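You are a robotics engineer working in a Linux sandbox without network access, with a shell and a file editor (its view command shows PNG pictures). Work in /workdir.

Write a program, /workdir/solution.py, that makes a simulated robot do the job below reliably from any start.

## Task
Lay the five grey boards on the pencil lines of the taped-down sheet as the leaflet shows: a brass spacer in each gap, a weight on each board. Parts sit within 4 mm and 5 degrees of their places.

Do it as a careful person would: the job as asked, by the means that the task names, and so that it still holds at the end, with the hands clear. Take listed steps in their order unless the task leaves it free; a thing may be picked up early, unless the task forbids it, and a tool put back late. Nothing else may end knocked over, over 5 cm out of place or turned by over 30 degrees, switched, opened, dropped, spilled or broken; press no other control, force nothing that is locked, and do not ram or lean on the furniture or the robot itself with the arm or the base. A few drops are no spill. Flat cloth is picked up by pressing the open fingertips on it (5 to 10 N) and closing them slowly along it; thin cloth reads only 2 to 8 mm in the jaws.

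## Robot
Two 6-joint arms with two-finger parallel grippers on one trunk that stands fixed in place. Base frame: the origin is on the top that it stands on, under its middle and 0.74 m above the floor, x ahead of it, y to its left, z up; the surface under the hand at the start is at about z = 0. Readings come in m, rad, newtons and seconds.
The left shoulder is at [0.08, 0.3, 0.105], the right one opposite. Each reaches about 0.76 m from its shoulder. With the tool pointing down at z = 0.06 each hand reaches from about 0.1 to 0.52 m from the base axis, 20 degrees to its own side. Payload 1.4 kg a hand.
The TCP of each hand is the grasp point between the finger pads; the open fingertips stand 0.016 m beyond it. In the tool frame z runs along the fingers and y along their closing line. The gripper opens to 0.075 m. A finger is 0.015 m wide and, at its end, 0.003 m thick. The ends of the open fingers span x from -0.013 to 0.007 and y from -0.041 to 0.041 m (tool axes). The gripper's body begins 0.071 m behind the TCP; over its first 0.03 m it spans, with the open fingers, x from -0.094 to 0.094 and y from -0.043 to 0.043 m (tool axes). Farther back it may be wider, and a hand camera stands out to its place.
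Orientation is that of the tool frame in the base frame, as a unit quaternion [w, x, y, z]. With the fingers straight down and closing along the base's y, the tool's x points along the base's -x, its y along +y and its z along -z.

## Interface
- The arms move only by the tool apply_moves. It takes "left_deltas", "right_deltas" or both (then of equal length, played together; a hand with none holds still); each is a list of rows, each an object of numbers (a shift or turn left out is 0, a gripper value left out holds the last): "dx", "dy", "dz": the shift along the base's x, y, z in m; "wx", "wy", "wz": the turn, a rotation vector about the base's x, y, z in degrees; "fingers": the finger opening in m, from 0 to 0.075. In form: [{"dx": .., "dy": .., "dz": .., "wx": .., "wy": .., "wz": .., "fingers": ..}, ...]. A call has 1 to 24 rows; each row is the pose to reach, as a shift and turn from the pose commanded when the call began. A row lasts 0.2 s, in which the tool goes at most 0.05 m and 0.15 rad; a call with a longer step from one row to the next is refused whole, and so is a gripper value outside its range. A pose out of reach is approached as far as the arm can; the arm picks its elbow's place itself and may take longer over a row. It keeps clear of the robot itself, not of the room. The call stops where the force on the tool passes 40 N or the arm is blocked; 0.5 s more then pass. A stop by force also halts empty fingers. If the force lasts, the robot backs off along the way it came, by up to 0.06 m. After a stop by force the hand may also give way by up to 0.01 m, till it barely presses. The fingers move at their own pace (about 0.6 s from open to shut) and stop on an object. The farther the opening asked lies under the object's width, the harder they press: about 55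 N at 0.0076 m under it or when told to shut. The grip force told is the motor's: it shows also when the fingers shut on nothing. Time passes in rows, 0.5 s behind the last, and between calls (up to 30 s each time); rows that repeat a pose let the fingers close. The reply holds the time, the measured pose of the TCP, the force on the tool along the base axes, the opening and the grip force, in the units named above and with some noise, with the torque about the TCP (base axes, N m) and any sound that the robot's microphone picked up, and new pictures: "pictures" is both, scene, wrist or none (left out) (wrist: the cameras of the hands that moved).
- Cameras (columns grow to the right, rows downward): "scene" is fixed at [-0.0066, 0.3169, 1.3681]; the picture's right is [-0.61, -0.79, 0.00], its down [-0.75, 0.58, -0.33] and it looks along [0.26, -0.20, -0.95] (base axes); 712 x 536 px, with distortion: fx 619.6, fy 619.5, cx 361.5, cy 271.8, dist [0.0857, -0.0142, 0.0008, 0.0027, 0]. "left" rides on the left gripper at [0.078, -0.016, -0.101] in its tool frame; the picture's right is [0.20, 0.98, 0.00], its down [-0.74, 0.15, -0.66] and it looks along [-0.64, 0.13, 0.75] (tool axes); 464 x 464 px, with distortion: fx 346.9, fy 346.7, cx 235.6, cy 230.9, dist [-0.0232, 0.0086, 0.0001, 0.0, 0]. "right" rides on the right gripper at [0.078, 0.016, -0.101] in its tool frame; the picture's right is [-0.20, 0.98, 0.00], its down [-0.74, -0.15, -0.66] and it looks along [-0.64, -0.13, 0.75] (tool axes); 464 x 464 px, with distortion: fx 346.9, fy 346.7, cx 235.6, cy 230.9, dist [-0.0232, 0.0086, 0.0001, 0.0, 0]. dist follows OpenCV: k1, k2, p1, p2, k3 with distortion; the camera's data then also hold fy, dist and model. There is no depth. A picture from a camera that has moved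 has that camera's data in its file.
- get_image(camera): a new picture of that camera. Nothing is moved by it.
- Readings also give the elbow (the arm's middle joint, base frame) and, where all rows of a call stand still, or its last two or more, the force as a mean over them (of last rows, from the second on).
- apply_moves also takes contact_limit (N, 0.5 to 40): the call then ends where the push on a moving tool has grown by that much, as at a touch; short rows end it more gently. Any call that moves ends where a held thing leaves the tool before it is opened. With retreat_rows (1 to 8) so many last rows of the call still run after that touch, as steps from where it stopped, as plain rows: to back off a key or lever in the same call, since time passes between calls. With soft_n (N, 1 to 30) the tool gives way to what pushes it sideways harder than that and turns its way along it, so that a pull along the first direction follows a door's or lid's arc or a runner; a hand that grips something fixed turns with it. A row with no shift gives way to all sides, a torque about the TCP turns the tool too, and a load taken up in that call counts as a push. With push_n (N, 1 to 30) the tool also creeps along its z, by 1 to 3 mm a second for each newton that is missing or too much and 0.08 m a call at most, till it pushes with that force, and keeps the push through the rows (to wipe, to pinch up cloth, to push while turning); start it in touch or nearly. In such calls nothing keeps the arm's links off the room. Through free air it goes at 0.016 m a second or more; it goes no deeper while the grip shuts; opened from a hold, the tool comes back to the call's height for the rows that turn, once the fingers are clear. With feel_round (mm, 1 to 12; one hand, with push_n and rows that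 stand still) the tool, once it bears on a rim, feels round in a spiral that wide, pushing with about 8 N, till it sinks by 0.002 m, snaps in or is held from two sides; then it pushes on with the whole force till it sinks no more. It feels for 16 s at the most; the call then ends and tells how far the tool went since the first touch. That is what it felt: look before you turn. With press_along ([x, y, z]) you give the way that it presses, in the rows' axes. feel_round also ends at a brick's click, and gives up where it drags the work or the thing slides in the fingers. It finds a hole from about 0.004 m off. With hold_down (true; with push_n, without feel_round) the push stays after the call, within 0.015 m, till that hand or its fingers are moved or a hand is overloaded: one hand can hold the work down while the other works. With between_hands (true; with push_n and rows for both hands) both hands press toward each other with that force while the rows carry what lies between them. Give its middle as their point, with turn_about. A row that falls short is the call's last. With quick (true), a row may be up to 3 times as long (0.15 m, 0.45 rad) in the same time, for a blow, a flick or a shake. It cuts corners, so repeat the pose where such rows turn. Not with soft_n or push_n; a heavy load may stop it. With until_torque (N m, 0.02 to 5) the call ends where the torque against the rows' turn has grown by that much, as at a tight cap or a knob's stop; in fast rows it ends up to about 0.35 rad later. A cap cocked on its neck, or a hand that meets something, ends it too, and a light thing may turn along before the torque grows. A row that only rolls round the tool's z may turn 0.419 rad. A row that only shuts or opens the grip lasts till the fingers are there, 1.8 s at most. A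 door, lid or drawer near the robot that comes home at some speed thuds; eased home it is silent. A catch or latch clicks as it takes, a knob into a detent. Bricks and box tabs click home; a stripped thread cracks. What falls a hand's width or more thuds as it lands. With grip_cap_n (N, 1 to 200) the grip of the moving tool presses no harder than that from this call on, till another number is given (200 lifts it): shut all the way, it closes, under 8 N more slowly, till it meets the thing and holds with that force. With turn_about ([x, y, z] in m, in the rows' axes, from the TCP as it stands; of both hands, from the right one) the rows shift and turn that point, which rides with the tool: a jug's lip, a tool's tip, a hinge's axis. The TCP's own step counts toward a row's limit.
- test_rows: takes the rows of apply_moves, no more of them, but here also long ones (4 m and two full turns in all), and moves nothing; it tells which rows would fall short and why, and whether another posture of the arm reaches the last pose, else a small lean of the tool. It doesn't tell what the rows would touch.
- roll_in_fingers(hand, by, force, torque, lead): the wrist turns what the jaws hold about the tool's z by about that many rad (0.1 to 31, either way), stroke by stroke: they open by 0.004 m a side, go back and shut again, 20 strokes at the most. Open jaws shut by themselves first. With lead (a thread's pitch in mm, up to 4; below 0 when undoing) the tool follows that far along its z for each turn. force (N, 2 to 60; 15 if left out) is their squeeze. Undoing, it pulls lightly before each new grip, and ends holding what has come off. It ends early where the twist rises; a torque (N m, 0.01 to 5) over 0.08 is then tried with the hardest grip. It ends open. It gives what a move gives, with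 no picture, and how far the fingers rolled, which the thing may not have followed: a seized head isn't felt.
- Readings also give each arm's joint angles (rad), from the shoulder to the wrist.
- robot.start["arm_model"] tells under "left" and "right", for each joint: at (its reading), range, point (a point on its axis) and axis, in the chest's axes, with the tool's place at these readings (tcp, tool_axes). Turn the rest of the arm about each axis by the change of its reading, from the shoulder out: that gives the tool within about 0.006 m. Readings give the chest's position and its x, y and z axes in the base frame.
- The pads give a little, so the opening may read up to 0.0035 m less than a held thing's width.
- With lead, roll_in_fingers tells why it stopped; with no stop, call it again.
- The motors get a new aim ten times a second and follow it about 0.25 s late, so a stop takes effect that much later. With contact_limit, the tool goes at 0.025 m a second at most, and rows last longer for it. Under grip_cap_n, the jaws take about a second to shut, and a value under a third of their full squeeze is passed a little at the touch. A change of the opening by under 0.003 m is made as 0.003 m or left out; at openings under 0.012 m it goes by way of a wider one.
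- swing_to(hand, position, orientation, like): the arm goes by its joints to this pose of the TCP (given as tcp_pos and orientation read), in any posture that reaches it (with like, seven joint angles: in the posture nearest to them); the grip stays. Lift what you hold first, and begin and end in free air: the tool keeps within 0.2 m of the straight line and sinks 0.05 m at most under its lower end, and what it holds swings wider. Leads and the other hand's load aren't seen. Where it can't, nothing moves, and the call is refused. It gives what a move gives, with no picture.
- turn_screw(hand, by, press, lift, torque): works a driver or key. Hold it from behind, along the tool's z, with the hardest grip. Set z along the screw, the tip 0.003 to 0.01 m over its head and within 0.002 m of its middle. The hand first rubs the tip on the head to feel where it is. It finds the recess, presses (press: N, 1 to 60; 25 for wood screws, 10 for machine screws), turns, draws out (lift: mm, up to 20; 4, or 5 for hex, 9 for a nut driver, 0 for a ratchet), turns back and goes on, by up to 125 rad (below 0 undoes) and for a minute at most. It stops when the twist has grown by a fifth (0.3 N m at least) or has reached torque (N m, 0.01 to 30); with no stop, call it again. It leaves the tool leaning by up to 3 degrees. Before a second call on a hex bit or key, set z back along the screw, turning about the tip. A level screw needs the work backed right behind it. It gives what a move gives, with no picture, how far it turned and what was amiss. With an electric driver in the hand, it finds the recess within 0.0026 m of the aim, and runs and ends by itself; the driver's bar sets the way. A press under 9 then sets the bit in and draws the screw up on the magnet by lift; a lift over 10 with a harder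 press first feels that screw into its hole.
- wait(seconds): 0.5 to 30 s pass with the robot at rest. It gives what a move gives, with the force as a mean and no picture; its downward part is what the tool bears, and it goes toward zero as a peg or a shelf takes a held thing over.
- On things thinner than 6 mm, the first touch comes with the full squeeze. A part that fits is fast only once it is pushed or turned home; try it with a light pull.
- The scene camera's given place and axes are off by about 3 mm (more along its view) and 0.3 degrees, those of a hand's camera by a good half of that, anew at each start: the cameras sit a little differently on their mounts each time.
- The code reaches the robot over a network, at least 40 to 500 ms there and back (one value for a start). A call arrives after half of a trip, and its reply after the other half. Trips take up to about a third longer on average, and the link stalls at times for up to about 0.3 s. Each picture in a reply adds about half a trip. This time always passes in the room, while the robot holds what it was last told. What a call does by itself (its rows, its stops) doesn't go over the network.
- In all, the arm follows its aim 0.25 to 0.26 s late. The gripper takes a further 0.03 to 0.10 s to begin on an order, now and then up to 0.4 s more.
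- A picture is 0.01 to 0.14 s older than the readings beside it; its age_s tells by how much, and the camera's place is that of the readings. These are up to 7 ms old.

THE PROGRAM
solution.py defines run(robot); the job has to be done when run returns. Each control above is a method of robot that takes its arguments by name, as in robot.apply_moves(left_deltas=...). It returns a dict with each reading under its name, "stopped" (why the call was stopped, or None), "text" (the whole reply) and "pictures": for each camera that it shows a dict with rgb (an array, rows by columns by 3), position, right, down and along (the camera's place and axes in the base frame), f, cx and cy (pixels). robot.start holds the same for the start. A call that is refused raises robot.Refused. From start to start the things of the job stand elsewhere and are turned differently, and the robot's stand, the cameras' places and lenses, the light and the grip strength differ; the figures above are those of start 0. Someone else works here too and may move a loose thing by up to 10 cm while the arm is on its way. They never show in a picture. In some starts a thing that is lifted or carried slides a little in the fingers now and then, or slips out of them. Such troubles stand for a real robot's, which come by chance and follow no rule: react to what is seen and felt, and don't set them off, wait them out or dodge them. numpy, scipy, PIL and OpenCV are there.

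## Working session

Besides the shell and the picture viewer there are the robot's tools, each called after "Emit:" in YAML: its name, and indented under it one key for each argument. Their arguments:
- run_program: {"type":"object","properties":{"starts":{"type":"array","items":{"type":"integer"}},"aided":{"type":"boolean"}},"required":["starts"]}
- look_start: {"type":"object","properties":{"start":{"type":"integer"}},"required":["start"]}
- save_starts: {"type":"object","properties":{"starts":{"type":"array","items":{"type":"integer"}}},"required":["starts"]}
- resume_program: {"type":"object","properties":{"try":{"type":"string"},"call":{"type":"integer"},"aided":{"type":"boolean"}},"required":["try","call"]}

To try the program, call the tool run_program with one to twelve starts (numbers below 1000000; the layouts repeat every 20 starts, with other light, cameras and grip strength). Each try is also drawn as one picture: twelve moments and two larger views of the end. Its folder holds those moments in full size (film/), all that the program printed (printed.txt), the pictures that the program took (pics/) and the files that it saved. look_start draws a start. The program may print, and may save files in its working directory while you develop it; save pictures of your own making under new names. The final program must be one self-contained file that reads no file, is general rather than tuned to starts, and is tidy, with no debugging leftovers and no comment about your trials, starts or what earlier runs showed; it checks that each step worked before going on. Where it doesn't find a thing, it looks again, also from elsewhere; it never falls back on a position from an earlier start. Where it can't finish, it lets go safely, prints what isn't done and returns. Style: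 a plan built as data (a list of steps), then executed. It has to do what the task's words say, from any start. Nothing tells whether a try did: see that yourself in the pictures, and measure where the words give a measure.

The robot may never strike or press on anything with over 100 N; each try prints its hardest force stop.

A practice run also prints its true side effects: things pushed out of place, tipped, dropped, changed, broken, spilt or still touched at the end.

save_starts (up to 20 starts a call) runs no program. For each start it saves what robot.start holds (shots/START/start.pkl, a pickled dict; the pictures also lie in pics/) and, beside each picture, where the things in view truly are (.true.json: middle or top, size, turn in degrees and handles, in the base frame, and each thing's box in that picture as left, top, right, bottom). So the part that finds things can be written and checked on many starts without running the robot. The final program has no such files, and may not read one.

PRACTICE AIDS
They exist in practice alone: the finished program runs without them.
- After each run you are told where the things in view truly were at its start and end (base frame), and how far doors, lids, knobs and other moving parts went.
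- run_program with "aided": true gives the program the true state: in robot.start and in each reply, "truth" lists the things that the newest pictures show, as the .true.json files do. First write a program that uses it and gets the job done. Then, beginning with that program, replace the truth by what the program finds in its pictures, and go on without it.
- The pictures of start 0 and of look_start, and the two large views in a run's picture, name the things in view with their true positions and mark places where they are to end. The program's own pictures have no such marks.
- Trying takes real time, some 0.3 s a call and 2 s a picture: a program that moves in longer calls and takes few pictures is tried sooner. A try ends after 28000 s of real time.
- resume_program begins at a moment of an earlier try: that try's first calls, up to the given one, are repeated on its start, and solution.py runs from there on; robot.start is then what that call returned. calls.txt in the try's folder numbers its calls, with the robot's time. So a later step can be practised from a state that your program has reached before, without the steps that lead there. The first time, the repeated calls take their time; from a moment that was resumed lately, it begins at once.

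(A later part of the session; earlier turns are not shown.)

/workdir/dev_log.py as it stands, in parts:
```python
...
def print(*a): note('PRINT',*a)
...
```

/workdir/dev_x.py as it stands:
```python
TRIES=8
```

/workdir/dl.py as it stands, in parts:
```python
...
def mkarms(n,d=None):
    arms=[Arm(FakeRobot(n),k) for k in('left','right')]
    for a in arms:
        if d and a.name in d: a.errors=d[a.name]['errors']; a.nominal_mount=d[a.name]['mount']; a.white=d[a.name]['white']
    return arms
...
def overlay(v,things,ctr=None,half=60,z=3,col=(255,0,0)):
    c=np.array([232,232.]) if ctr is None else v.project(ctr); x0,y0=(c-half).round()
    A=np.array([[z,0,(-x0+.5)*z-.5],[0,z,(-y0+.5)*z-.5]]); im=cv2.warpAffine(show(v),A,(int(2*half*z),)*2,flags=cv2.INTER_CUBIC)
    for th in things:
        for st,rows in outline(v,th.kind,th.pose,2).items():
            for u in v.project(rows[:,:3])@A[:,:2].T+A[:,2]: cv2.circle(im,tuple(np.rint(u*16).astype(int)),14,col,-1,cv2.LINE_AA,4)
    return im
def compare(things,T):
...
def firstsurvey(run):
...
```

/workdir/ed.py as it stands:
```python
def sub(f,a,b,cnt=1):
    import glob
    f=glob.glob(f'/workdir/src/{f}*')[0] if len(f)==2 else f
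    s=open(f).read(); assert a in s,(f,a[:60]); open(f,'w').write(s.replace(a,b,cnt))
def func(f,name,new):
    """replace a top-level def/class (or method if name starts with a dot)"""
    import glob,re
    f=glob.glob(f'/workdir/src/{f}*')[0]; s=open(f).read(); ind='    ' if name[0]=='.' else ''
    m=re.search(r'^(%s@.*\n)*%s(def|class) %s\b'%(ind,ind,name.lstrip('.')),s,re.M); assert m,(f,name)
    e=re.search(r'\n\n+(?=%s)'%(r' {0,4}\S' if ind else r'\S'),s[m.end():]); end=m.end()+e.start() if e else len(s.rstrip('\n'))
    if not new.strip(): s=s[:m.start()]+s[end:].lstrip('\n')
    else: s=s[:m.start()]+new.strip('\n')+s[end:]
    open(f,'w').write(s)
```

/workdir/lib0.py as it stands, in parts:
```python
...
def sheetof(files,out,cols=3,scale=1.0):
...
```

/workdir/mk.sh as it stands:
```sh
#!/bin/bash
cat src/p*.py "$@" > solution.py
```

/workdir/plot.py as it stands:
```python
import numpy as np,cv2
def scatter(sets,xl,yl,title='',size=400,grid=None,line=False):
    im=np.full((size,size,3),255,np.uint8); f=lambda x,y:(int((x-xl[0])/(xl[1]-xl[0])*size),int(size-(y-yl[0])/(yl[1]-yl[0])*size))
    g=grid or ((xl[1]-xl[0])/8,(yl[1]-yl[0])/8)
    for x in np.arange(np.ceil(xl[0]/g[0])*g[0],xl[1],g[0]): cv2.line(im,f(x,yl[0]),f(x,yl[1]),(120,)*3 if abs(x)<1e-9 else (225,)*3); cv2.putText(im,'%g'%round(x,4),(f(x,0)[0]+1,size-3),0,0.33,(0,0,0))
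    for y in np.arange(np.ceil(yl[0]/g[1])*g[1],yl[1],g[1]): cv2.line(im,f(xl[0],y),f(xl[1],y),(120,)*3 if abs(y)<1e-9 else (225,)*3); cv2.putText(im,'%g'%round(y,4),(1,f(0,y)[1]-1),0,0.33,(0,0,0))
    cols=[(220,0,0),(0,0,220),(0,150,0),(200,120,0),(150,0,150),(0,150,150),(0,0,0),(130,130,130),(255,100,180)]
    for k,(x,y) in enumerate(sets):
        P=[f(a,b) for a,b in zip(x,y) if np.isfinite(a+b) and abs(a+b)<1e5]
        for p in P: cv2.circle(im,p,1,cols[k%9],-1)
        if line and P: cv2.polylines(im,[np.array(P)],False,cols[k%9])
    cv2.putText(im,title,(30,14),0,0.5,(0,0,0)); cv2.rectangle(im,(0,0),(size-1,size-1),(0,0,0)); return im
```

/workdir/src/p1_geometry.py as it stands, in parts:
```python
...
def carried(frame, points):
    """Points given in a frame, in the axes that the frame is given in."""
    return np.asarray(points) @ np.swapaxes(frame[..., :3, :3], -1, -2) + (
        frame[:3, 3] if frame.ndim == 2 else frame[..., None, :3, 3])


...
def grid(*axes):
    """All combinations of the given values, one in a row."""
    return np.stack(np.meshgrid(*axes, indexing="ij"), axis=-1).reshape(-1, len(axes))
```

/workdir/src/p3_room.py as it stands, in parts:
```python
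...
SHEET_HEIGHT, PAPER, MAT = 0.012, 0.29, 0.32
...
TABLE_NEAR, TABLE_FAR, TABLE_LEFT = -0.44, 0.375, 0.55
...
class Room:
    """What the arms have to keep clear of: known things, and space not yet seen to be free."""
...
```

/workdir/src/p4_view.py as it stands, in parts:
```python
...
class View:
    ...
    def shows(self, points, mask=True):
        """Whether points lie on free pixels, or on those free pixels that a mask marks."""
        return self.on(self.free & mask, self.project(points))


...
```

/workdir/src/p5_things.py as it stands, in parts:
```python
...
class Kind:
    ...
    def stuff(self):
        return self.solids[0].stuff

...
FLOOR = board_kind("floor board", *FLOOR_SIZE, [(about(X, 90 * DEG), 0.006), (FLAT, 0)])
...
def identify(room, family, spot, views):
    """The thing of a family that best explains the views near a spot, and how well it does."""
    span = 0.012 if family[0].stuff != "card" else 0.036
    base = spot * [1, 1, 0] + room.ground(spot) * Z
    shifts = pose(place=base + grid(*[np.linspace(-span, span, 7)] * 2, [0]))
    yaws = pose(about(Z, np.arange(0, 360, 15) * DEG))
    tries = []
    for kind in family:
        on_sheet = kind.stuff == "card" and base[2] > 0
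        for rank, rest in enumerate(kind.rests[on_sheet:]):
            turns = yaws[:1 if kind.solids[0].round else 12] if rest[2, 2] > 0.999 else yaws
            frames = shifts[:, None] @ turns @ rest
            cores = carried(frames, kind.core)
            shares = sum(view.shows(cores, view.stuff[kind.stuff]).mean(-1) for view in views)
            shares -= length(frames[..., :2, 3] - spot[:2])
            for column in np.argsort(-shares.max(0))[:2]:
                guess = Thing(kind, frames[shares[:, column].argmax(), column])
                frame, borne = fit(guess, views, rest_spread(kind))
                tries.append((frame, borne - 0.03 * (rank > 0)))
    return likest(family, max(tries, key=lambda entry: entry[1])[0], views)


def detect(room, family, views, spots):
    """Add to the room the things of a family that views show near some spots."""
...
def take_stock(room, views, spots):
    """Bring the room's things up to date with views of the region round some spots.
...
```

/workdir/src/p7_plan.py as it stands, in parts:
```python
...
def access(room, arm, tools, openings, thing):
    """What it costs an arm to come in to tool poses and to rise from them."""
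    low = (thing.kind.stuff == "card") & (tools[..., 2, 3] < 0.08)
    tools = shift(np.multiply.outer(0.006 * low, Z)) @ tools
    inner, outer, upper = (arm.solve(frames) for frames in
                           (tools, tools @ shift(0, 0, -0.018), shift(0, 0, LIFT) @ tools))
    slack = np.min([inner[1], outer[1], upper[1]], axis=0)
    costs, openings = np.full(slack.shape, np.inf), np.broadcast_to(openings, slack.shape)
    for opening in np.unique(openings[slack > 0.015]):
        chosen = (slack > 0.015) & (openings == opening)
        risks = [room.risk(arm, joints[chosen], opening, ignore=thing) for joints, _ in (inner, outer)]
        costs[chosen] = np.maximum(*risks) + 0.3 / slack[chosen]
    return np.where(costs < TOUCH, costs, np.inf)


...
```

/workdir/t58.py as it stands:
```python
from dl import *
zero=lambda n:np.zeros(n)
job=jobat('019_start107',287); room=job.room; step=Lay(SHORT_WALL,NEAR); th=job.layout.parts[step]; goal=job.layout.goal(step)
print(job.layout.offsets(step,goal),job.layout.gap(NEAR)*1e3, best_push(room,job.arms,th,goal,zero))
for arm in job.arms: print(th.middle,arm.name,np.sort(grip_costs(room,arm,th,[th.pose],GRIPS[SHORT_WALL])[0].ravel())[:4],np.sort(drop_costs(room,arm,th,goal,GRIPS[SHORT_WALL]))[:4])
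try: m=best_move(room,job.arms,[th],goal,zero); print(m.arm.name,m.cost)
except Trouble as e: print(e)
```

```bash
cd /workdir && python - <<'E'
from ed import *
sub('p7','0.006 * low','0.008 * low')
E
python t58.py | tail -3; sed -n 150,260p src/p4_view.py; sed -n 1,30p src/p1_geometry.py
```

```text
[0.23 0.21 0.01] left [14.34 14.48 14.63 15.07] [8.95 8.96 8.96 8.97]
[0.23 0.21 0.01] right [18.41 18.72 19.42 19.53] [ 9.15  9.48  9.84 10.07]
left 24.2197611468222
    return np.array([[-x, -y, 2 * z], [x, -y, 2 * z], [x, y, 2 * z], [-x, y, 2 * z]]) / 2


def across(view, points, ways):
    """Pixels of edge points, with unit vectors along and across the edge in the picture."""
    pixels = view.project(points)
    along = unit(view.project(points + MM * ways) - pixels)
    return pixels, along, along[:, ::-1] * [1, -1]


# ---------------------------------------------------------------- the sheet

FLOOR_SIZE, WALL_HEIGHT, GAP, BOARD = (0.13, 0.11), 0.05, 0.006, 0.0023
PENCIL = 0.5 * MM


def pencil_lines():
    x, y = FLOOR_SIZE
    out = GAP + WALL_HEIGHT / 2
    outlines = [(0, 0, x, y)]
    outlines += [(0, sign * (y / 2 + out), x, WALL_HEIGHT) for sign in (-1, 1)]
    outlines += [(sign * (x / 2 + out), 0, WALL_HEIGHT, y) for sign in (-1, 1)]
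    lines = [edge_points(rectangle(a + PENCIL, b + PENCIL) + [u, v, 0], 0.003)
             for u, v, a, b in outlines]
    return [np.vstack(column) for column in zip(*lines)]


LINE_POINTS, LINE_WAYS = pencil_lines()


def find_sheet(view):
    """The rough pose of the white sheet on its dark mat, or None."""
    step = 0.003
    xs, ys = np.arange(-0.1, 0.8, step), np.arange(-0.65, 0.65, step)
    pixels = view.project(grid(xs, ys, [SHEET_HEIGHT])).reshape(len(xs), len(ys), 2)
    seen = view.on(view.free, pixels).astype(np.float32)
    layers = np.dstack([sample(view.shade, pixels) * seen, seen])
    offsets = grid(*[np.arange(-76, 77) * step] * 2, [0])

    def under(band):
        """The mean shade under a band round each spot, and the share of the band that is seen."""
        sums = cv2.filter2D(layers, -1, (band / band.sum()).astype(np.float32),
                            borderType=cv2.BORDER_CONSTANT)
        return sums[..., 0] / np.maximum(sums[..., 1], 0.01), sums[..., 1]

    best = (0.55, None)
    for yaw in np.arange(-45, 45) * DEG:
        ring = np.abs(offsets @ about(Z, yaw)).max(1).reshape(153, 153)
        paper, share = under(np.abs(ring - PAPER / 2 + 0.006) < 0.006)
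        mat, _ = under((ring > PAPER / 2) & (ring < MAT / 2 - 0.003))
        score = (paper - mat) * np.sqrt(share.clip(0)) * (share > 0.35)
        i, j = np.unravel_index(score.argmax(), score.shape)
        if score[i, j] > best[0]:
            best = score[i, j], pose(about(Z, yaw), [xs[i], ys[j], SHEET_HEIGHT])
    return best[1]


def line_misses(view, sheet, reach):
    """For the pencil lines in a view: slopes, misses in pixels, and where a line was found."""
    points, offsets = carried(sheet, LINE_POINTS), np.arange(-reach - 3, reach + 3.1, 0.5)
    pixels, along, normals = across(view, points, LINE_WAYS @ sheet[:3, :3].T)
    scan = pixels[:, None] + offsets[:, None] * normals[:, None]
    profile = np.mean([sample(view.shade, scan + k * along[:, None]) for k in range(-2, 3)], 0)
    free = ndimage.minimum_filter1d(view.on(view.free, scan), 13, axis=1)[:, 6:-6]
    sides = np.minimum(profile[:, :-12], profile[:, 12:])
    bare = np.abs(profile[:, :-12] - profile[:, 12:]) < 0.1
    dark = (sides - profile[:, 6:-6]) * (free & bare)
    best, rows = dark.argmax(1), np.arange(len(points))
    window = best[:, None] + np.arange(13)
    core = sides[rows, best, None] - 0.3 * dark[rows, best, None] - profile[rows[:, None], window]
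    core = np.maximum(core, 0)
    misses = (core * offsets[window]).sum(1) / (core.sum(1) + 1e-9)
    return view.slopes(points, normals, sheet[:3, 3]), misses, dark[rows, best] > 0.03


def fit_lines(view, guesses):
    """The pose at which the bare sheet's pencil lines appear in a view, or None."""
    ground = cv2.morphologyEx(view.shade, cv2.MORPH_CLOSE, np.ones((7, 7)))
    paper = (ground > np.percentile(ground, 90) - 0.7) & view.free
    paper = ndimage.binary_erosion(paper, np.ones((7, 7)))
    away = ndimage.distance_transform_edt((ground - view.shade) * paper < 0.06)
    downhill = -np.dstack(np.gradient(cv2.GaussianBlur(away, (0, 0), 1))[::-1])

    def roughly(sheet, reach):
        points = carried(sheet, LINE_POINTS[::3])
        pixels = view.project(points)
        misses = sample(away, pixels)
        weights = view.on(paper, pixels) / (1 + (misses / reach) ** 2) ** 2 / reach ** 2
        return view.slopes(points, sample(downhill, pixels), sheet[:3, 3]), misses, weights

    def agreement(sheet):
        pixels = view.project(carried(sheet, LINE_POINTS))
        return (view.on(paper, pixels) * (np.exp(-sample(away, pixels) ** 2 / 2) - 0.4)).sum()

    def finely(sheet, reach):
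        slopes, misses, found = line_misses(view, sheet, 1)
        return slopes, misses, 10 * found / (1 + (misses / reach) ** 2)

    spread = [0.06] * 3 + [0.03] * 3
    tries = [refine(guess, roughly, spread, (20, 12, 8, 5, 4, 3, 2, 2, 1.5))[0] for guess in guesses]
    sheet = refine(max(tries, key=agreement), finely, spread, (1, 1, 0.5, 0.5, 0.5))[0]
    _, misses, found = line_misses(view, sheet, 1)
    matched, in_sight = (found & (np.abs(misses) < 0.5)).sum(), view.shows(carried(sheet, LINE_POINTS)).sum()
    return sheet if matched > max(0.65 * in_sight, 0.45 * len(LINE_POINTS)) else None


"""Lay out the five boards of a box on the pencil lines, with spacers and weights.

The arms are first calibrated on the pencil lines, the table is surveyed with the hand
cameras, and then the leaflet's steps (see PLAN) are done and checked one by one.
All lengths are in metres and all poses are 4 x 4 matrices in the table's frame.
"""
import copy
import itertools
from collections import Counter
from contextlib import suppress
from dataclasses import dataclass
from functools import cached_property

import cv2
import numpy as np
from scipy import ndimage
from scipy.spatial import KDTree
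from scipy.spatial.transform import Rotation

X, Y, Z = np.eye(3)
DEG, MM = np.pi / 180, 1e-3
DOWN = np.diag([-1.0, 1.0, -1.0])


class Trouble(Exception):
    """Something did not work as it was meant to."""


class NoWay(Trouble):
    """A move was not begun, as it would touch something."""
```

```bash
cd /workdir && ./mk.sh dev_log.py dev_x.py && python -c "import solution" && python -m pyflakes src/../solution.py 2>/dev/null | head
```

```text
(no output)
```

Emit:
run_program:
  starts: [102,108,109,117,120,121,123,130,132,134,135,139]
  aided: true

```text
start 102: the program ran to its end; ended at 293 s after 108 calls; force stops 0; side effects: none; picture: runs/020_start102/film.png
truly, at the start (base frame, m): grey floor board middle [0.515, -0.2, 0.061], turned 0.0 degrees; long wall board middle [0.472, 0.49, 0.021], turned -88.0 degrees; long wall board middle [0.472, 0.4, 0.021], turned -92.0 degrees; short wall board middle [0.322, 0.49, 0.021], turned -91.0 degrees; short wall board middle [0.327, 0.396, 0.021], turned -92.0 degrees; brass spacer middle [0.442, -0.244, 0.012], turned 53.0 degrees; brass spacer middle [0.11, -0.135, 0.012], turned 141.0 degrees; brass spacer middle [0.297, -0.018, 0.014], turned -100.0 degrees; brass spacer middle [0.212, -0.037, 0.012], turned -44.0 degrees; large iron weight middle [0.492, -0.059, 0.022], turned -100.0 degrees; small iron weight middle [0.408, -0.137, 0.022], turned -115.0 degrees; small iron weight middle [0.598, -0.109, 0.022], turned 178.0 degrees; small iron weight middle [0.623, -0.248, 0.022], turned -71.0 degrees; small iron weight middle [0.128, -0.009, 0.022], turned 86.0 degrees; six-sided bottom board middle [0.33, -0.375, 0.059], turned -180.0 degrees; pressing pad middle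 [0.465, -0.375, 0.015], turned -90.0 degrees
truly, at the end (base frame, m): grey floor board middle [0.515, -0.2, 0.061], turned 0.0 degrees; long wall board middle [0.472, 0.49, 0.021], turned -88.0 degrees; long wall board middle [0.472, 0.4, 0.021], turned -92.0 degrees; short wall board middle [0.322, 0.49, 0.021], turned -91.0 degrees; short wall board middle [0.327, 0.396, 0.021], turned -92.0 degrees; brass spacer middle [0.442, -0.244, 0.012], turned 53.0 degrees; brass spacer middle [0.11, -0.135, 0.012], turned 141.0 degrees; brass spacer middle [0.297, -0.018, 0.014], turned -100.0 degrees; brass spacer middle [0.212, -0.037, 0.012], turned -44.0 degrees; large iron weight middle [0.492, -0.059, 0.022], turned -100.0 degrees; small iron weight middle [0.408, -0.137, 0.022], turned -115.0 degrees; small iron weight middle [0.598, -0.109, 0.022], turned 178.0 degrees; small iron weight middle [0.623, -0.248, 0.022], turned -71.0 degrees; small iron weight middle [0.128, -0.009, 0.022], turned 86.0 degrees; six-sided bottom board middle [0.33, -0.375, 0.059], turned -180.0 degrees; small wall board middle [0.31, -0.515, 0.029], turned -90.0 degrees
crash

start 108: the program ran to its end; ended at 266 s after 109 calls; force stops 0; side effects: none; picture: runs/020_start108/film.png
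truly, at the start (base frame, m): grey floor board middle [0.515, -0.3, 0.061], turned 0.0 degrees; long wall board middle [0.469, 0.385, 0.021], turned -91.0 degrees; long wall board middle [0.464, 0.305, 0.021], turned -84.0 degrees; short wall board middle [0.324, 0.382, 0.021], turned -91.0 degrees; short wall board middle [0.322, 0.3, 0.021], turned -87.0 degrees; brass spacer middle [0.453, -0.248, 0.012], turned 1.0 degrees; brass spacer middle [0.385, -0.15, 0.009], turned 180.0 degrees; brass spacer middle [0.09, -0.112, 0.012], turned 112.0 degrees; brass spacer middle [0.236, -0.398, 0.012], turned -111.0 degrees; large iron weight middle [0.61, -0.344, 0.022], turned 112.0 degrees; small iron weight middle [0.467, -0.38, 0.022], turned -154.0 degrees; small iron weight middle [0.115, -0.174, 0.022], turned -150.0 degrees; small iron weight middle [0.444, -0.139, 0.022], turned 179.0 degrees; small iron weight middle [0.398, -0.262, 0.022], turned -9.0 degrees; six-sided bottom board middle [0.33, -0.475, 0.059], turned -180.0 degrees; small wall board middle [0.31, -0.615, 0.029], turned -90.0 degrees
truly, at the end (base frame, m): grey floor board middle [0.515, -0.3, 0.061], turned 0.0 degrees; long wall board middle [0.469, 0.385, 0.021], turned -91.0 degrees; long wall board middle [0.464, 0.305, 0.021], turned -84.0 degrees; short wall board middle [0.324, 0.382, 0.021], turned -91.0 degrees; short wall board middle [0.322, 0.3, 0.021], turned -87.0 degrees; brass spacer middle [0.453, -0.248, 0.012], turned 1.0 degrees; brass spacer middle [0.385, -0.15, 0.009], turned 180.0 degrees; brass spacer middle [0.09, -0.112, 0.012], turned 112.0 degrees; brass spacer middle [0.236, -0.398, 0.012], turned -111.0 degrees; large iron weight middle [0.61, -0.344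, 0.022], turned 112.0 degrees; small iron weight middle [0.467, -0.38, 0.022], turned -154.0 degrees; small iron weight middle [0.115, -0.174, 0.022], turned -150.0 degrees; small iron weight middle [0.444, -0.139, 0.022], turned 179.0 degrees; small iron weight middle [0.398, -0.262, 0.022], turned -9.0 degrees; leaflet middle [0.644, 0.09, 0.133], turned -90.0 degrees
crash

start 109: the program ran to its end; ended at 276 s after 113 calls; force stops 0; side effects: none; picture: runs/020_start109/film.png
truly, at the start (base frame, m): grey floor board middle [0.515, -0.3, 0.061], turned 0.0 degrees; long wall board middle [0.471, 0.385, 0.021], turned -90.0 degrees; long wall board middle [0.465, 0.306, 0.021], turned -85.0 degrees; short wall board middle [0.318, 0.394, 0.021], turned -83.0 degrees; short wall board middle [0.327, 0.309, 0.021], turned -90.0 degrees; brass spacer middle [0.583, -0.193, 0.012], turned -108.0 degrees; brass spacer middle [0.661, -0.183, 0.012], turned 162.0 degrees; brass spacer middle [0.206, -0.272, 0.012], turned 49.0 degrees; brass spacer middle [0.349, -0.358, 0.017], turned -162.0 degrees; large iron weight middle [0.403, -0.184, 0.022], turned 11.0 degrees; small iron weight middle [0.375, -0.121, 0.022], turned 153.0 degrees; small iron weight middle [0.148, -0.132, 0.022], turned 82.0 degrees; small iron weight middle [0.453, -0.257, 0.022], turned -52.0 degrees; pressing pad middle [0.465, -0.475, 0.015], turned -90.0 degrees; leaflet middle [0.644, 0.09, 0.133], turned -90.0 degrees
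truly, at the end (base frame, m): grey floor board middle [0.515, -0.3, 0.061], turned 0.0 degrees; long wall board middle [0.471, 0.385, 0.021], turned -90.0 degrees; long wall board middle [0.465, 0.306, 0.021], turned -85.0 degrees; short wall board middle [0.318, 0.394, 0.021], turned -83.0 degrees; short wall board middle [0.327, 0.309, 0.021], turned -90.0 degrees; brass spacer middle [0.583, -0.193, 0.012], turned -108.0 degrees; brass spacer middle [0.661, -0.183, 0.012], turned 162.0 degrees; brass spacer middle [0.349, -0.358, 0.017], turned -162.0 degrees; large iron weight middle [0.403, -0.184, 0.022], turned 11.0 degrees; small iron weight middle [0.148, -0.132, 0.022], turned 82.0 degrees; small iron weight middle [0.453, -0.257, 0.022], turned -52.0 degrees; small iron weight middle [0.13, -0.348, 0.022], turned 21.0 degrees; leaflet middle [0.644, 0.09, 0.133], turned -90.0 degrees
crash

start 117: the program ran to its end; ended at 244 s after 106 calls; force stops 0; side effects: none; picture: runs/020_start117/film.png
truly, at the start (base frame, m): grey floor board middle [0.415, -0.15, 0.061], turned 0.0 degrees; long wall board middle [0.372, 0.54, 0.021], turned -88.0 degrees; long wall board middle [0.372, 0.45, 0.021], turned -92.0 degrees; short wall board middle [0.222, 0.54, 0.021], turned -91.0 degrees; short wall board middle [0.22, 0.457, 0.021], turned -87.0 degrees; brass spacer middle [0.493, -0.032, 0.012], turned -153.0 degrees; brass spacer middle [0.338, -0.023, 0.012], turned -113.0 degrees; brass spacer middle [0.086, -0.108, 0.012], turned 99.0 degrees; brass spacer middle [0.348, -0.157, 0.012], turned 91.0 degrees; large iron weight middle [0.497, -0.23, 0.022], turned -23.0 degrees; small iron weight middle [0.574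, -0.056, 0.022], turned -178.0 degrees; small iron weight middle [0.265, -0.249, 0.022], turned 105.0 degrees; small iron weight middle [0.297, -0.088, 0.022], turned 91.0 degrees; small iron weight middle [0.04, 0.12, 0.022], turned -23.0 degrees; pressing pad middle [0.365, -0.325, 0.015], turned -90.0 degrees; leaflet middle [0.544, 0.24, 0.133], turned -90.0 degrees
truly, at the end (base frame, m): long wall board middle [0.372, 0.54, 0.021], turned -88.0 degrees; long wall board middle [0.372, 0.45, 0.021], turned -92.0 degrees; short wall board middle [0.222, 0.54, 0.021], turned -91.0 degrees; short wall board middle [0.22, 0.457, 0.021], turned -87.0 degrees; brass spacer middle [0.338, -0.023, 0.012], turned -113.0 degrees; brass spacer middle [0.086, -0.108, 0.012], turned 99.0 degrees; brass spacer middle [0.348, -0.157, 0.012], turned 91.0 degrees; large iron weight middle [0.497, -0.23, 0.022], turned -23.0 degrees; small iron weight middle [0.297, -0.088, 0.022], turned 91.0 degrees; small iron weight middle [0.04, 0.12, 0.022], turned -23.0 degrees; six-sided bottom board middle [0.23, -0.325, 0.059], turned -180.0 degrees; pressing pad middle [0.365, -0.325, 0.015], turned -90.0 degrees; small wall board middle [0.21, -0.465, 0.029], turned -90.0 degrees; small wall board middle [0.246, -0.465, 0.029], turned -90.0 degrees; small wall board middle [0.282, -0.465, 0.029], turned -90.0 degrees; small wall board middle [0.318, -0.465, 0.029], turned -90.0 degrees
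crash

start 120: the program ran to its end; ended at 298 s after 112 calls; force stops 0; side effects: none; picture: runs/020_start120/film.png
truly, at the start (base frame, m): grey floor board middle [0.515, -0.3, 0.061], turned 0.0 degrees; long wall board middle [0.47, 0.391, 0.021], turned -90.0 degrees; long wall board middle [0.472, 0.3, 0.021], turned -92.0 degrees; short wall board middle [0.316, 0.389, 0.021], turned -95.0 degrees; short wall board middle [0.315, 0.306, 0.021], turned -92.0 degrees; brass spacer middle [0.366, -0.197, 0.019], turned 102.0 degrees; brass spacer middle [0.35, -0.116, 0.012], turned -90.0 degrees; brass spacer middle [0.25, -0.217, 0.016], turned -139.0 degrees; brass spacer middle [0.158, -0.242, 0.012], turned 124.0 degrees; large iron weight middle [0.442, -0.179, 0.022], turned 1.0 degrees; small iron weight middle [0.383, -0.362, 0.022], turned 47.0 degrees; small iron weight middle [0.58, -0.19, 0.022], turned -31.0 degrees; small iron weight middle [0.441, -0.283, 0.022], turned -69.0 degrees; small iron weight middle [0.589, -0.29, 0.022], turned -124.0 degrees; six-sided bottom board middle [0.33, -0.475, 0.059], turned -180.0 degrees; pressing pad middle [0.465, -0.475, 0.015], turned -90.0 degrees
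truly, at the end (base frame, m): grey floor board middle [0.515, -0.3, 0.061], turned 0.0 degrees; long wall board middle [0.47, 0.391, 0.021], turned -90.0 degrees; long wall board middle [0.472, 0.3, 0.021], turned -92.0 degrees; short wall board middle [0.316, 0.389, 0.021], turned -95.0 degrees; short wall board middle [0.315, 0.306, 0.021], turned -92.0 degrees; brass spacer middle [0.366, -0.197, 0.019], turned 102.0 degrees; brass spacer middle [0.35, -0.116, 0.012], turned -90.0 degrees; brass spacer middle [0.25, -0.217, 0.016], turned -139.0 degrees; brass spacer middle [0.158, -0.242, 0.012], turned 124.0 degrees; large iron weight middle [0.442, -0.179, 0.022], turned 1.0 degrees; small iron weight middle [0.383, -0.362, 0.022], turned 47.0 degrees; small iron weight middle [0.58, -0.19, 0.022], turned -31.0 degrees; small iron weight middle [0.441, -0.283, 0.022], turned -69.0 degrees; small iron weight middle [0.589, -0.29, 0.022], turned -124.0 degrees; six-sided bottom board middle [0.33, -0.475, 0.059], turned -180.0 degrees; small wall board middle [0.31, -0.615, 0.029], turned -90.0 degrees
crash

start 121: the program ran to its end; ended at 260 s after 113 calls; force stops 0; side effects: none; picture: runs/020_start121/film.png
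truly, at the start (base frame, m): grey floor board middle [0.515, -0.2, 0.061], turned 0.0 degrees; long wall board middle [0.471, 0.483, 0.021], turned -89.0 degrees; long wall board middle [0.472, 0.41, 0.021], turned -90.0 degrees; short wall board middle [0.324, 0.492, 0.021], turned -88.0 degrees; short wall board middle [0.32, 0.401, 0.021], turned -73.0 degrees; brass spacer middle [0.233, -0.162, 0.012], turned 80.0 degrees; brass spacer middle [0.351, -0.05, 0.021], turned -109.0 degrees; large iron weight middle [0.168, -0.078, 0.022], turned -25.0 degrees; small iron weight middle [0.589, -0.249, 0.022], turned 68.0 degrees; small iron weight middle [0.325, -0.279, 0.022], turned -2.0 degrees; small iron weight middle [0.184, 0.05, 0.022], turned -151.0 degrees; small iron weight middle [0.421, -0.224, 0.022], turned 63.0 degrees; six-sided bottom board middle [0.33, -0.375, 0.059], turned -180.0 degrees; pressing pad middle [0.465, -0.375, 0.015], turned -90.0 degrees; small wall board middle [0.382, -0.515, 0.029], turned -90.0 degrees; small wall board middle [0.418, -0.515, 0.029], turned -90.0 degrees
truly, at the end (base frame, m): grey floor board middle [0.515, -0.2, 0.061], turned 0.0 degrees; long wall board middle [0.471, 0.483, 0.021], turned -89.0 degrees; long wall board middle [0.472, 0.41, 0.021], turned -90.0 degrees; short wall board middle [0.324, 0.492, 0.021], turned -88.0 degrees; short wall board middle [0.32, 0.401, 0.021], turned -73.0 degrees; brass spacer middle [0.644, -0.084, 0.012], turned 133.0 degrees; brass spacer middle [0.233, -0.162, 0.012], turned 80.0 degrees; brass spacer middle [0.351, -0.05, 0.021], turned -109.0 degrees; brass spacer middle [0.201, -0.232, 0.012], turned 51.0 degrees; large iron weight middle [0.168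, -0.078, 0.022], turned -25.0 degrees; small iron weight middle [0.589, -0.249, 0.022], turned 68.0 degrees; small iron weight middle [0.325, -0.279, 0.022], turned -2.0 degrees; small iron weight middle [0.184, 0.05, 0.022], turned -151.0 degrees; small iron weight middle [0.421, -0.224, 0.022], turned 63.0 degrees; six-sided bottom board middle [0.33, -0.375, 0.059], turned -180.0 degrees; small wall board middle [0.31, -0.515, 0.029], turned -90.0 degrees
crash

start 123: the program ran to its end; ended at 309 s after 129 calls; force stops 0; side effects: none; picture: runs/020_start123/film.png
truly, at the start (base frame, m): grey floor board middle [0.515, -0.2, 0.061], turned 0.0 degrees; long wall board middle [0.472, 0.49, 0.021], turned -88.0 degrees; long wall board middle [0.472, 0.4, 0.021], turned -92.0 degrees; short wall board middle [0.314, 0.492, 0.021], turned -85.0 degrees; short wall board middle [0.313, 0.405, 0.021], turned -87.0 degrees; brass spacer middle [0.147, -0.164, 0.012], turned 87.0 degrees; brass spacer middle [0.367, -0.034, 0.013], turned -141.0 degrees; brass spacer middle [0.266, -0.148, 0.019], turned 103.0 degrees; large iron weight middle [0.529, -0.09, 0.022], turned -96.0 degrees; small iron weight middle [0.457, -0.061, 0.022], turned 68.0 degrees; small iron weight middle [0.399, -0.266, 0.022], turned -40.0 degrees; small iron weight middle [0.189, -0.11, 0.022], turned -151.0 degrees; six-sided bottom board middle [0.33, -0.375, 0.059], turned -180.0 degrees; pressing pad middle [0.465, -0.375, 0.015], turned -90.0 degrees; small wall board middle [0.418, -0.515, 0.029], turned -90.0 degrees; small wall board middle [0.454, -0.515, 0.029], turned -90.0 degrees
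truly, at the end (base frame, m): grey floor board middle [0.515, -0.2, 0.061], turned 0.0 degrees; long wall board middle [0.472, 0.49, 0.021], turned -88.0 degrees; long wall board middle [0.472, 0.4, 0.021], turned -92.0 degrees; short wall board middle [0.314, 0.492, 0.021], turned -85.0 degrees; short wall board middle [0.313, 0.405, 0.021], turned -87.0 degrees; brass spacer middle [0.147, -0.164, 0.012], turned 87.0 degrees; brass spacer middle [0.367, -0.034, 0.013], turned -141.0 degrees; brass spacer middle [0.266, -0.148, 0.019], turned 103.0 degrees; brass spacer middle [0.625, -0.176, 0.012], turned 168.0 degrees; large iron weight middle [0.529, -0.09, 0.022], turned -96.0 degrees; small iron weight middle [0.457, -0.061, 0.022], turned 68.0 degrees; small iron weight middle [0.399, -0.266, 0.022], turned -40.0 degrees; small iron weight middle [0.189, -0.11, 0.022], turned -151.0 degrees; small iron weight middle [0.437, -0.118, 0.022], turned 15.0 degrees; six-sided bottom board middle [0.33, -0.375, 0.059], turned -180.0 degrees
crash

start 130: the program ran to its end; ended at 261 s after 110 calls; force stops 0; side effects: none; picture: runs/020_start130/film.png
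truly, at the start (base frame, m): grey floor board middle [0.515, -0.35, 0.061], turned 0.0 degrees; long wall board middle [0.472, 0.34, 0.021], turned -88.0 degrees; long wall board middle [0.47, 0.248, 0.021], turned -96.0 degrees; short wall board middle [0.326, 0.336, 0.021], turned -85.0 degrees; short wall board middle [0.322, 0.248, 0.021], turned -80.0 degrees; brass spacer middle [0.336, -0.166, 0.009], turned 104.0 degrees; brass spacer middle [0.169, -0.114, 0.012], turned 42.0 degrees; brass spacer middle [0.391, -0.428, 0.012], turned -71.0 degrees; brass spacer middle [0.189, -0.375, 0.012], turned -126.0 degrees; large iron weight middle [0.586, -0.241, 0.022], turned 57.0 degrees; small iron weight middle [0.683, -0.296, 0.022], turned -47.0 degrees; small iron weight middle [0.555, -0.43, 0.022], turned 170.0 degrees; small iron weight middle [0.463, -0.172, 0.022], turned -140.0 degrees; small iron weight middle [0.442, -0.23, 0.022], turned -124.0 degrees; six-sided bottom board middle [0.33, -0.525, 0.059], turned -180.0 degrees; pressing pad middle [0.465, -0.525, 0.015], turned -90.0 degrees
truly, at the end (base frame, m): grey floor board middle [0.515, -0.35, 0.061], turned 0.0 degrees; long wall board middle [0.472, 0.34, 0.021], turned -88.0 degrees; long wall board middle [0.47, 0.248, 0.021], turned -96.0 degrees; short wall board middle [0.326, 0.336, 0.021], turned -85.0 degrees; short wall board middle [0.322, 0.248, 0.021], turned -80.0 degrees; brass spacer middle [0.336, -0.166, 0.009], turned 104.0 degrees; brass spacer middle [0.169, -0.114, 0.012], turned 42.0 degrees; brass spacer middle [0.391, -0.428, 0.012], turned -71.0 degrees; brass spacer middle [0.189, -0.375, 0.012], turned -126.0 degrees; large iron weight middle [0.586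, -0.241, 0.022], turned 57.0 degrees; small iron weight middle [0.683, -0.296, 0.022], turned -47.0 degrees; small iron weight middle [0.555, -0.43, 0.022], turned 170.0 degrees; small iron weight middle [0.463, -0.172, 0.022], turned -140.0 degrees; small iron weight middle [0.442, -0.23, 0.022], turned -124.0 degrees; six-sided bottom board middle [0.33, -0.525, 0.059], turned -180.0 degrees; small wall board middle [0.31, -0.665, 0.029], turned -90.0 degrees
crash

start 132: the program ran to its end; ended at 281 s after 117 calls; force stops 0; side effects: none; picture: runs/020_start132/film.png
truly, at the start (base frame, m): grey floor board middle [0.515, -0.3, 0.061], turned 0.0 degrees; long wall board middle [0.471, 0.383, 0.021], turned -84.0 degrees; long wall board middle [0.472, 0.3, 0.021], turned -92.0 degrees; short wall board middle [0.322, 0.39, 0.021], turned -91.0 degrees; short wall board middle [0.33, 0.306, 0.021], turned -83.0 degrees; brass spacer middle [0.337, -0.143, 0.021], turned -22.0 degrees; brass spacer middle [0.315, -0.212, 0.019], turned -90.0 degrees; brass spacer middle [0.338, -0.286, 0.021], turned 37.0 degrees; brass spacer middle [0.186, -0.287, 0.012], turned 18.0 degrees; large iron weight middle [0.444, -0.193, 0.022], turned 10.0 degrees; small iron weight middle [0.447, -0.393, 0.022], turned 177.0 degrees; small iron weight middle [0.622, -0.289, 0.022], turned -141.0 degrees; small iron weight middle [0.426, -0.309, 0.022], turned -118.0 degrees; small iron weight middle [0.292, -0.372, 0.022], turned 30.0 degrees; six-sided bottom board middle [0.33, -0.475, 0.059], turned -180.0 degrees; pressing pad middle [0.465, -0.475, 0.015], turned -90.0 degrees
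truly, at the end (base frame, m): grey floor board middle [0.515, -0.3, 0.061], turned 0.0 degrees; long wall board middle [0.471, 0.383, 0.021], turned -84.0 degrees; long wall board middle [0.472, 0.3, 0.021], turned -92.0 degrees; short wall board middle [0.322, 0.39, 0.021], turned -91.0 degrees; short wall board middle [0.33, 0.306, 0.021], turned -83.0 degrees; brass spacer middle [0.337, -0.143, 0.021], turned -22.0 degrees; brass spacer middle [0.315, -0.212, 0.019], turned -90.0 degrees; brass spacer middle [0.338, -0.286, 0.021], turned 37.0 degrees; brass spacer middle [0.186, -0.287, 0.012], turned 18.0 degrees; large iron weight middle [0.444, -0.193, 0.022], turned 10.0 degrees; small iron weight middle [0.447, -0.393, 0.022], turned 177.0 degrees; small iron weight middle [0.622, -0.289, 0.022], turned -141.0 degrees; small iron weight middle [0.426, -0.309, 0.022], turned -118.0 degrees; small iron weight middle [0.292, -0.372, 0.022], turned 30.0 degrees; six-sided bottom board middle [0.33, -0.475, 0.059], turned -180.0 degrees; pressing pad middle [0.465, -0.475, 0.015], turned -90.0 degrees
crash

start 134: the program ran to its end; ended at 262 s after 112 calls; force stops 0; side effects: none; picture: runs/020_start134/film.png
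truly, at the start (base frame, m): grey floor board middle [0.515, -0.2, 0.061], turned 0.0 degrees; long wall board middle [0.472, 0.49, 0.021], turned -88.0 degrees; long wall board middle [0.472, 0.4, 0.021], turned -92.0 degrees; short wall board middle [0.329, 0.485, 0.021], turned -90.0 degrees; short wall board middle [0.322, 0.4, 0.021], turned -87.0 degrees; brass spacer middle [0.313, -0.017, 0.02], turned 113.0 degrees; brass spacer middle [0.374, -0.093, 0.014], turned -163.0 degrees; brass spacer middle [0.624, -0.101, 0.012], turned -118.0 degrees; brass spacer middle [0.421, -0.235, 0.012], turned 109.0 degrees; large iron weight middle [0.214, -0.106, 0.022], turned -170.0 degrees; small iron weight middle [0.431, -0.043, 0.022], turned 153.0 degrees; small iron weight middle [0.427, -0.167, 0.022], turned 73.0 degrees; small iron weight middle [0.495, -0.057, 0.022], turned 57.0 degrees; small iron weight middle [0.561, -0.283, 0.022], turned 160.0 degrees; six-sided bottom board middle [0.33, -0.375, 0.059], turned -180.0 degrees; pressing pad middle [0.465, -0.375, 0.015], turned -90.0 degrees
truly, at the end (base frame, m): grey floor board middle [0.515, -0.2, 0.061], turned 0.0 degrees; long wall board middle [0.472, 0.49, 0.021], turned -88.0 degrees; long wall board middle [0.472, 0.4, 0.021], turned -92.0 degrees; short wall board middle [0.329, 0.485, 0.021], turned -90.0 degrees; short wall board middle [0.322, 0.4, 0.021], turned -87.0 degrees; brass spacer middle [0.313, -0.017, 0.02], turned 113.0 degrees; brass spacer middle [0.374, -0.093, 0.014], turned -163.0 degrees; brass spacer middle [0.624, -0.101, 0.012], turned -118.0 degrees; brass spacer middle [0.421, -0.235, 0.012], turned 109.0 degrees; large iron weight middle [0.214, -0.106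, 0.022], turned -170.0 degrees; small iron weight middle [0.431, -0.043, 0.022], turned 153.0 degrees; small iron weight middle [0.427, -0.167, 0.022], turned 73.0 degrees; small iron weight middle [0.495, -0.057, 0.022], turned 57.0 degrees; small iron weight middle [0.561, -0.283, 0.022], turned 160.0 degrees; small wall board middle [0.31, -0.515, 0.029], turned -90.0 degrees; six-sided bottom board middle [0.33, -0.375, 0.059], turned -180.0 degrees
crash

start 135: the program ran to its end; ended at 253 s after 111 calls; force stops 0; side effects: none; picture: runs/020_start135/film.png
truly, at the start (base frame, m): grey floor board middle [0.515, -0.3, 0.061], turned 0.0 degrees; long wall board middle [0.472, 0.392, 0.021], turned -93.0 degrees; long wall board middle [0.467, 0.299, 0.021], turned -87.0 degrees; short wall board middle [0.327, 0.388, 0.021], turned -87.0 degrees; short wall board middle [0.319, 0.308, 0.021], turned -82.0 degrees; brass spacer middle [0.442, -0.329, 0.012], turned 59.0 degrees; brass spacer middle [0.559, -0.432, 0.012], turned 7.0 degrees; brass spacer middle [0.247, -0.202, 0.017], turned 80.0 degrees; brass spacer middle [0.404, -0.155, 0.012], turned 63.0 degrees; large iron weight middle [0.14, -0.19, 0.022], turned -177.0 degrees; small iron weight middle [0.317, -0.12, 0.022], turned 30.0 degrees; small iron weight middle [0.409, -0.235, 0.022], turned -120.0 degrees; small iron weight middle [0.566, -0.183, 0.022], turned 123.0 degrees; small iron weight middle [0.495, -0.124, 0.022], turned 11.0 degrees; six-sided bottom board middle [0.33, -0.475, 0.059], turned -180.0 degrees; pressing pad middle [0.465, -0.475, 0.015], turned -90.0 degrees
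truly, at the end (base frame, m): grey floor board middle [0.515, -0.3, 0.061], turned 0.0 degrees; long wall board middle [0.472, 0.392, 0.021], turned -93.0 degrees; long wall board middle [0.467, 0.299, 0.021], turned -87.0 degrees; short wall board middle [0.327, 0.388, 0.021], turned -87.0 degrees; short wall board middle [0.319, 0.308, 0.021], turned -82.0 degrees; brass spacer middle [0.442, -0.329, 0.012], turned 59.0 degrees; brass spacer middle [0.559, -0.432, 0.012], turned 7.0 degrees; brass spacer middle [0.247, -0.202, 0.017], turned 80.0 degrees; brass spacer middle [0.404, -0.155, 0.012], turned 63.0 degrees; large iron weight middle [0.14, -0.19, 0.022], turned -177.0 degrees; small iron weight middle [0.317, -0.12, 0.022], turned 30.0 degrees; small iron weight middle [0.409, -0.235, 0.022], turned -120.0 degrees; small iron weight middle [0.566, -0.183, 0.022], turned 123.0 degrees; small iron weight middle [0.495, -0.124, 0.022], turned 11.0 degrees; six-sided bottom board middle [0.33, -0.475, 0.059], turned -180.0 degrees; small wall board middle [0.31, -0.615, 0.029], turned -90.0 degrees
crash

start 139: the program ran to its end; ended at 313 s after 118 calls; force stops 0; side effects: none; picture: runs/020_start139/film.png
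truly, at the start (base frame, m): grey floor board middle [0.515, -0.1, 0.061], turned 0.0 degrees; long wall board middle [0.472, 0.59, 0.021], turned -88.0 degrees; long wall board middle [0.465, 0.505, 0.021], turned -96.0 degrees; short wall board middle [0.322, 0.59, 0.021], turned -92.0 degrees; short wall board middle [0.32, 0.497, 0.021], turned -84.0 degrees; brass spacer middle [0.507, 0.033, 0.012], turned 45.0 degrees; brass spacer middle [0.172, -0.074, 0.012], turned -13.0 degrees; brass spacer middle [0.315, -0.058, 0.019], turned -90.0 degrees; brass spacer middle [0.395, -0.142, 0.012], turned -1.0 degrees; large iron weight middle [0.415, 0.02, 0.022], turned -139.0 degrees; small iron weight middle [0.446, -0.062, 0.022], turned -137.0 degrees; small iron weight middle [0.552, -0.179, 0.022], turned -128.0 degrees; small iron weight middle [0.386, -0.062, 0.022], turned 152.0 degrees; small iron weight middle [0.457, -0.166, 0.022], turned -32.0 degrees; six-sided bottom board middle [0.33, -0.275, 0.059], turned -180.0 degrees; pressing pad middle [0.465, -0.275, 0.015], turned -90.0 degrees
truly, at the end (base frame, m): grey floor board middle [0.515, -0.1, 0.061], turned 0.0 degrees; long wall board middle [0.472, 0.59, 0.021], turned -88.0 degrees; long wall board middle [0.465, 0.505, 0.021], turned -96.0 degrees; short wall board middle [0.322, 0.59, 0.021], turned -92.0 degrees; short wall board middle [0.32, 0.497, 0.021], turned -84.0 degrees; brass spacer middle [0.507, 0.033, 0.012], turned 45.0 degrees; brass spacer middle [0.172, -0.074, 0.012], turned -13.0 degrees; brass spacer middle [0.315, -0.058, 0.019], turned -90.0 degrees; brass spacer middle [0.395, -0.142, 0.012], turned -1.0 degrees; large iron weight middle [0.415, 0.02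, 0.022], turned -139.0 degrees; small iron weight middle [0.446, -0.062, 0.022], turned -137.0 degrees; small iron weight middle [0.552, -0.179, 0.022], turned -128.0 degrees; small iron weight middle [0.386, -0.062, 0.022], turned 152.0 degrees; leaflet middle [0.649, 0.306, 0.133], turned -89.0 degrees; pressing pad middle [0.465, -0.275, 0.015], turned -90.0 degrees
crash
```

```bash
cd /workdir; tail -22 runs/020_start102/events.txt | cut -c1-220; grep -h "Error" runs/020_*/events.txt | sort | uniq -c; grep -h stock runs/020_*/events.txt | cut -c14-120
```

```text
    ~~~~~~^^^^^^^^^^^^^^^^^^^^^^^^^^^^^^^^^^^^^^^^^^^^^
  File "solution.py", line 1307, in search
    look_round(room, arms, spots, needs, (0.26, 0.33), chance)
    ~~~~~~~~~~^^^^^^^^^^^^^^^^^^^^^^^^^^^^^^^^^^^^^^^^^^^^^^^^
  File "solution.py", line 2125, in g
    try: r=f(*a,**k)
           ~^^^^^^^^
  File "solution.py", line 1288, in look_round
    take_stock(room, views, spots[needs > 0])
    ~~~~~~~~~~^^^^^^^^^^^^^^^^^^^^^^^^^^^^^^^
  File "solution.py", line 1171, in take_stock
    detect(room, family, views, spots)
    ~~~~~~^^^^^^^^^^^^^^^^^^^^^^^^^^^^
  File "solution.py", line 1136, in detect
    thing, borne = identify(room, family, spot, near)
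                   ~~~~~~~~^^^^^^^^^^^^^^^^^^^^^^^^^^
  File "solution.py", line 1097, in identify
    for rank, rest in enumerate(kind.rests[on_sheet:]):
                                ~~~~~~~~~~^^^^^^^^^^^
TypeError: slice indices must be integers or None or have an __index__ method

  108    292 END 48 views
     12 TypeError: slice indices must be integers or None or have an __index__ method
k(room, views, spots[needs > 0])
ion.py", line 1171, in take_stock
k(room, views, spots[needs > 0])
ion.py", line 1171, in take_stock
k(room, views, spots[needs > 0])
ion.py", line 1171, in take_stock
k(room, views, spots[needs > 0])
ion.py", line 1171, in take_stock
k(room, views, spots[needs > 0])
ion.py", line 1171, in take_stock
k(room, views, spots[needs > 0])
ion.py", line 1171, in take_stock
k(room, views, spots[needs > 0])
ion.py", line 1171, in take_stock
k(room, views, spots[needs > 0])
ion.py", line 1171, in take_stock
k(room, views, spots[needs > 0])
ion.py", line 1171, in take_stock
k(room, views, spots[needs > 0])
ion.py", line 1171, in take_stock
k(room, views, spots[needs > 0])
ion.py", line 1171, in take_stock
k(room, views, spots[needs > 0])
ion.py", line 1171, in take_stock
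```

```bash
cd /workdir && python - <<'E'
from ed import *
sub('p5','''        on_sheet = kind.stuff == "card" and base[2] > 0
        for rank, rest in enumerate(kind.rests[on_sheet:]):''','''        rests = kind.rests[1:] if kind.stuff == "card" and base[2] else kind.rests
        for rank, rest in enumerate(rests):''')
E
cat > t45.py <<'E'
# offline first-survey detection
from dl import *
for run in sys.argv[1:]:
    d,sc,V,T=firstsurvey(run); n=int(run.split('start')[1]); arms=mkarms(n,d); room=Room(d['sheet'],arms); t=time.time()
    spots=carried(room.sheet,grid(np.arange(TABLE_NEAR+.02,TABLE_FAR-.01,.03),np.arange(TABLE_LEFT-.04,-.75,-.03),[-SHEET_HEIGHT])); spots=spots[(spots[:,1]>-.62)&(spots[:,0]>-.08)]
    take_stock(room,V,spots); a=len(room.things); take_stock(room,V,spots); print(run,len(V),a,len(room.things),'%.0fs'%(time.time()-t),compare(room.things,T),flush=True)
E
export OMP_NUM_THREADS=1; python t45.py $(ls runs | grep ^020 | head -6) & python t45.py $(ls runs | grep ^020 | tail -6); wait; grep -h NOWAY runs/020_*/events.txt | wc -l
```

```text
020_start102 25 14 14 28s spacer [  1.8  10.  -11.7] 141 39
020_start123 33 14 14 34s 
020_start108 28 13 14 32s large weight [-9.3  4.3 -6.9] 90 0
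020_start130 25 14 14 26s spacer [ 0.6 -2.3 -3.7] 3 0; small weight [ 4.7  1.4 -1.7] 0 0
020_start109 29 14 14 28s 
020_start132 31 13 14 32s 
020_start117 26 14 14 31s 
020_start134 27 14 14 35s small weight [ 4.  -0.8 -2.7] 1 0
020_start120 28 13 14 29s small weight [ 3.1 -2.5 -1.8] 0 0
020_start135 28 14 14 33s 
020_start121 27 12 12 42s MISS grey floor board [0.515, -0.2, 0.061]; MISS small iron weight [0.589, -0.249, 0.022]
020_start139 27 14 14 32s 
0
```

```bash
cd /workdir && cat > t51.py <<'E'
from dl import *
import dl
run='020_start121'; d,sc,V,T=firstsurvey(run); arms=mkarms(121,d); room=Room(d['sheet'],arms)
at=[t['at'] for t in T if 'floor' in t['name']][0]; ims=[]
_i=identify; C=[]
def idf(room,family,spot,views):
    r=_i(room,family,spot,views); print('identify',(spot*1e3).round(),[v.index for v in views],'%.2f'%r[1],(r[0].middle*1e3).round()); C.append(r[0]); return r
dl.identify=idf
detect(room,[FLOOR],V,at[None]*[1,1,0]); print(at)
for v in V:
    if v.shows(at):
        im=overlay(v,C[:1],None,232,1); m=v.stuff['card']&v.free; im[m]=im[m]*0.6+np.array([0,100,0]); cv2.putText(im,f'{v.index}',(5,20),0,0.6,(255,255,0),2); ims.append(cv2.resize(im,(380,380),interpolation=cv2.INTER_AREA))
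sheetof(ims[:4],'v/a.png',4)
E
python t51.py
```

```text
identify [ 546. -151.   61.] [35, 33, 36] 0.32 [ 575. -157.   60.]
identify [ 526. -231.   61.] [35, 48, 39] 0.33 [ 538. -238.   62.]
identify [ 514. -183.   61.] [35, 33] 0.49 [ 552. -181.   60.]
identify [ 558. -195.   61.] [35, 33] 0.50 [ 557. -178.   60.]
[ 0.53 -0.19  0.06]
```

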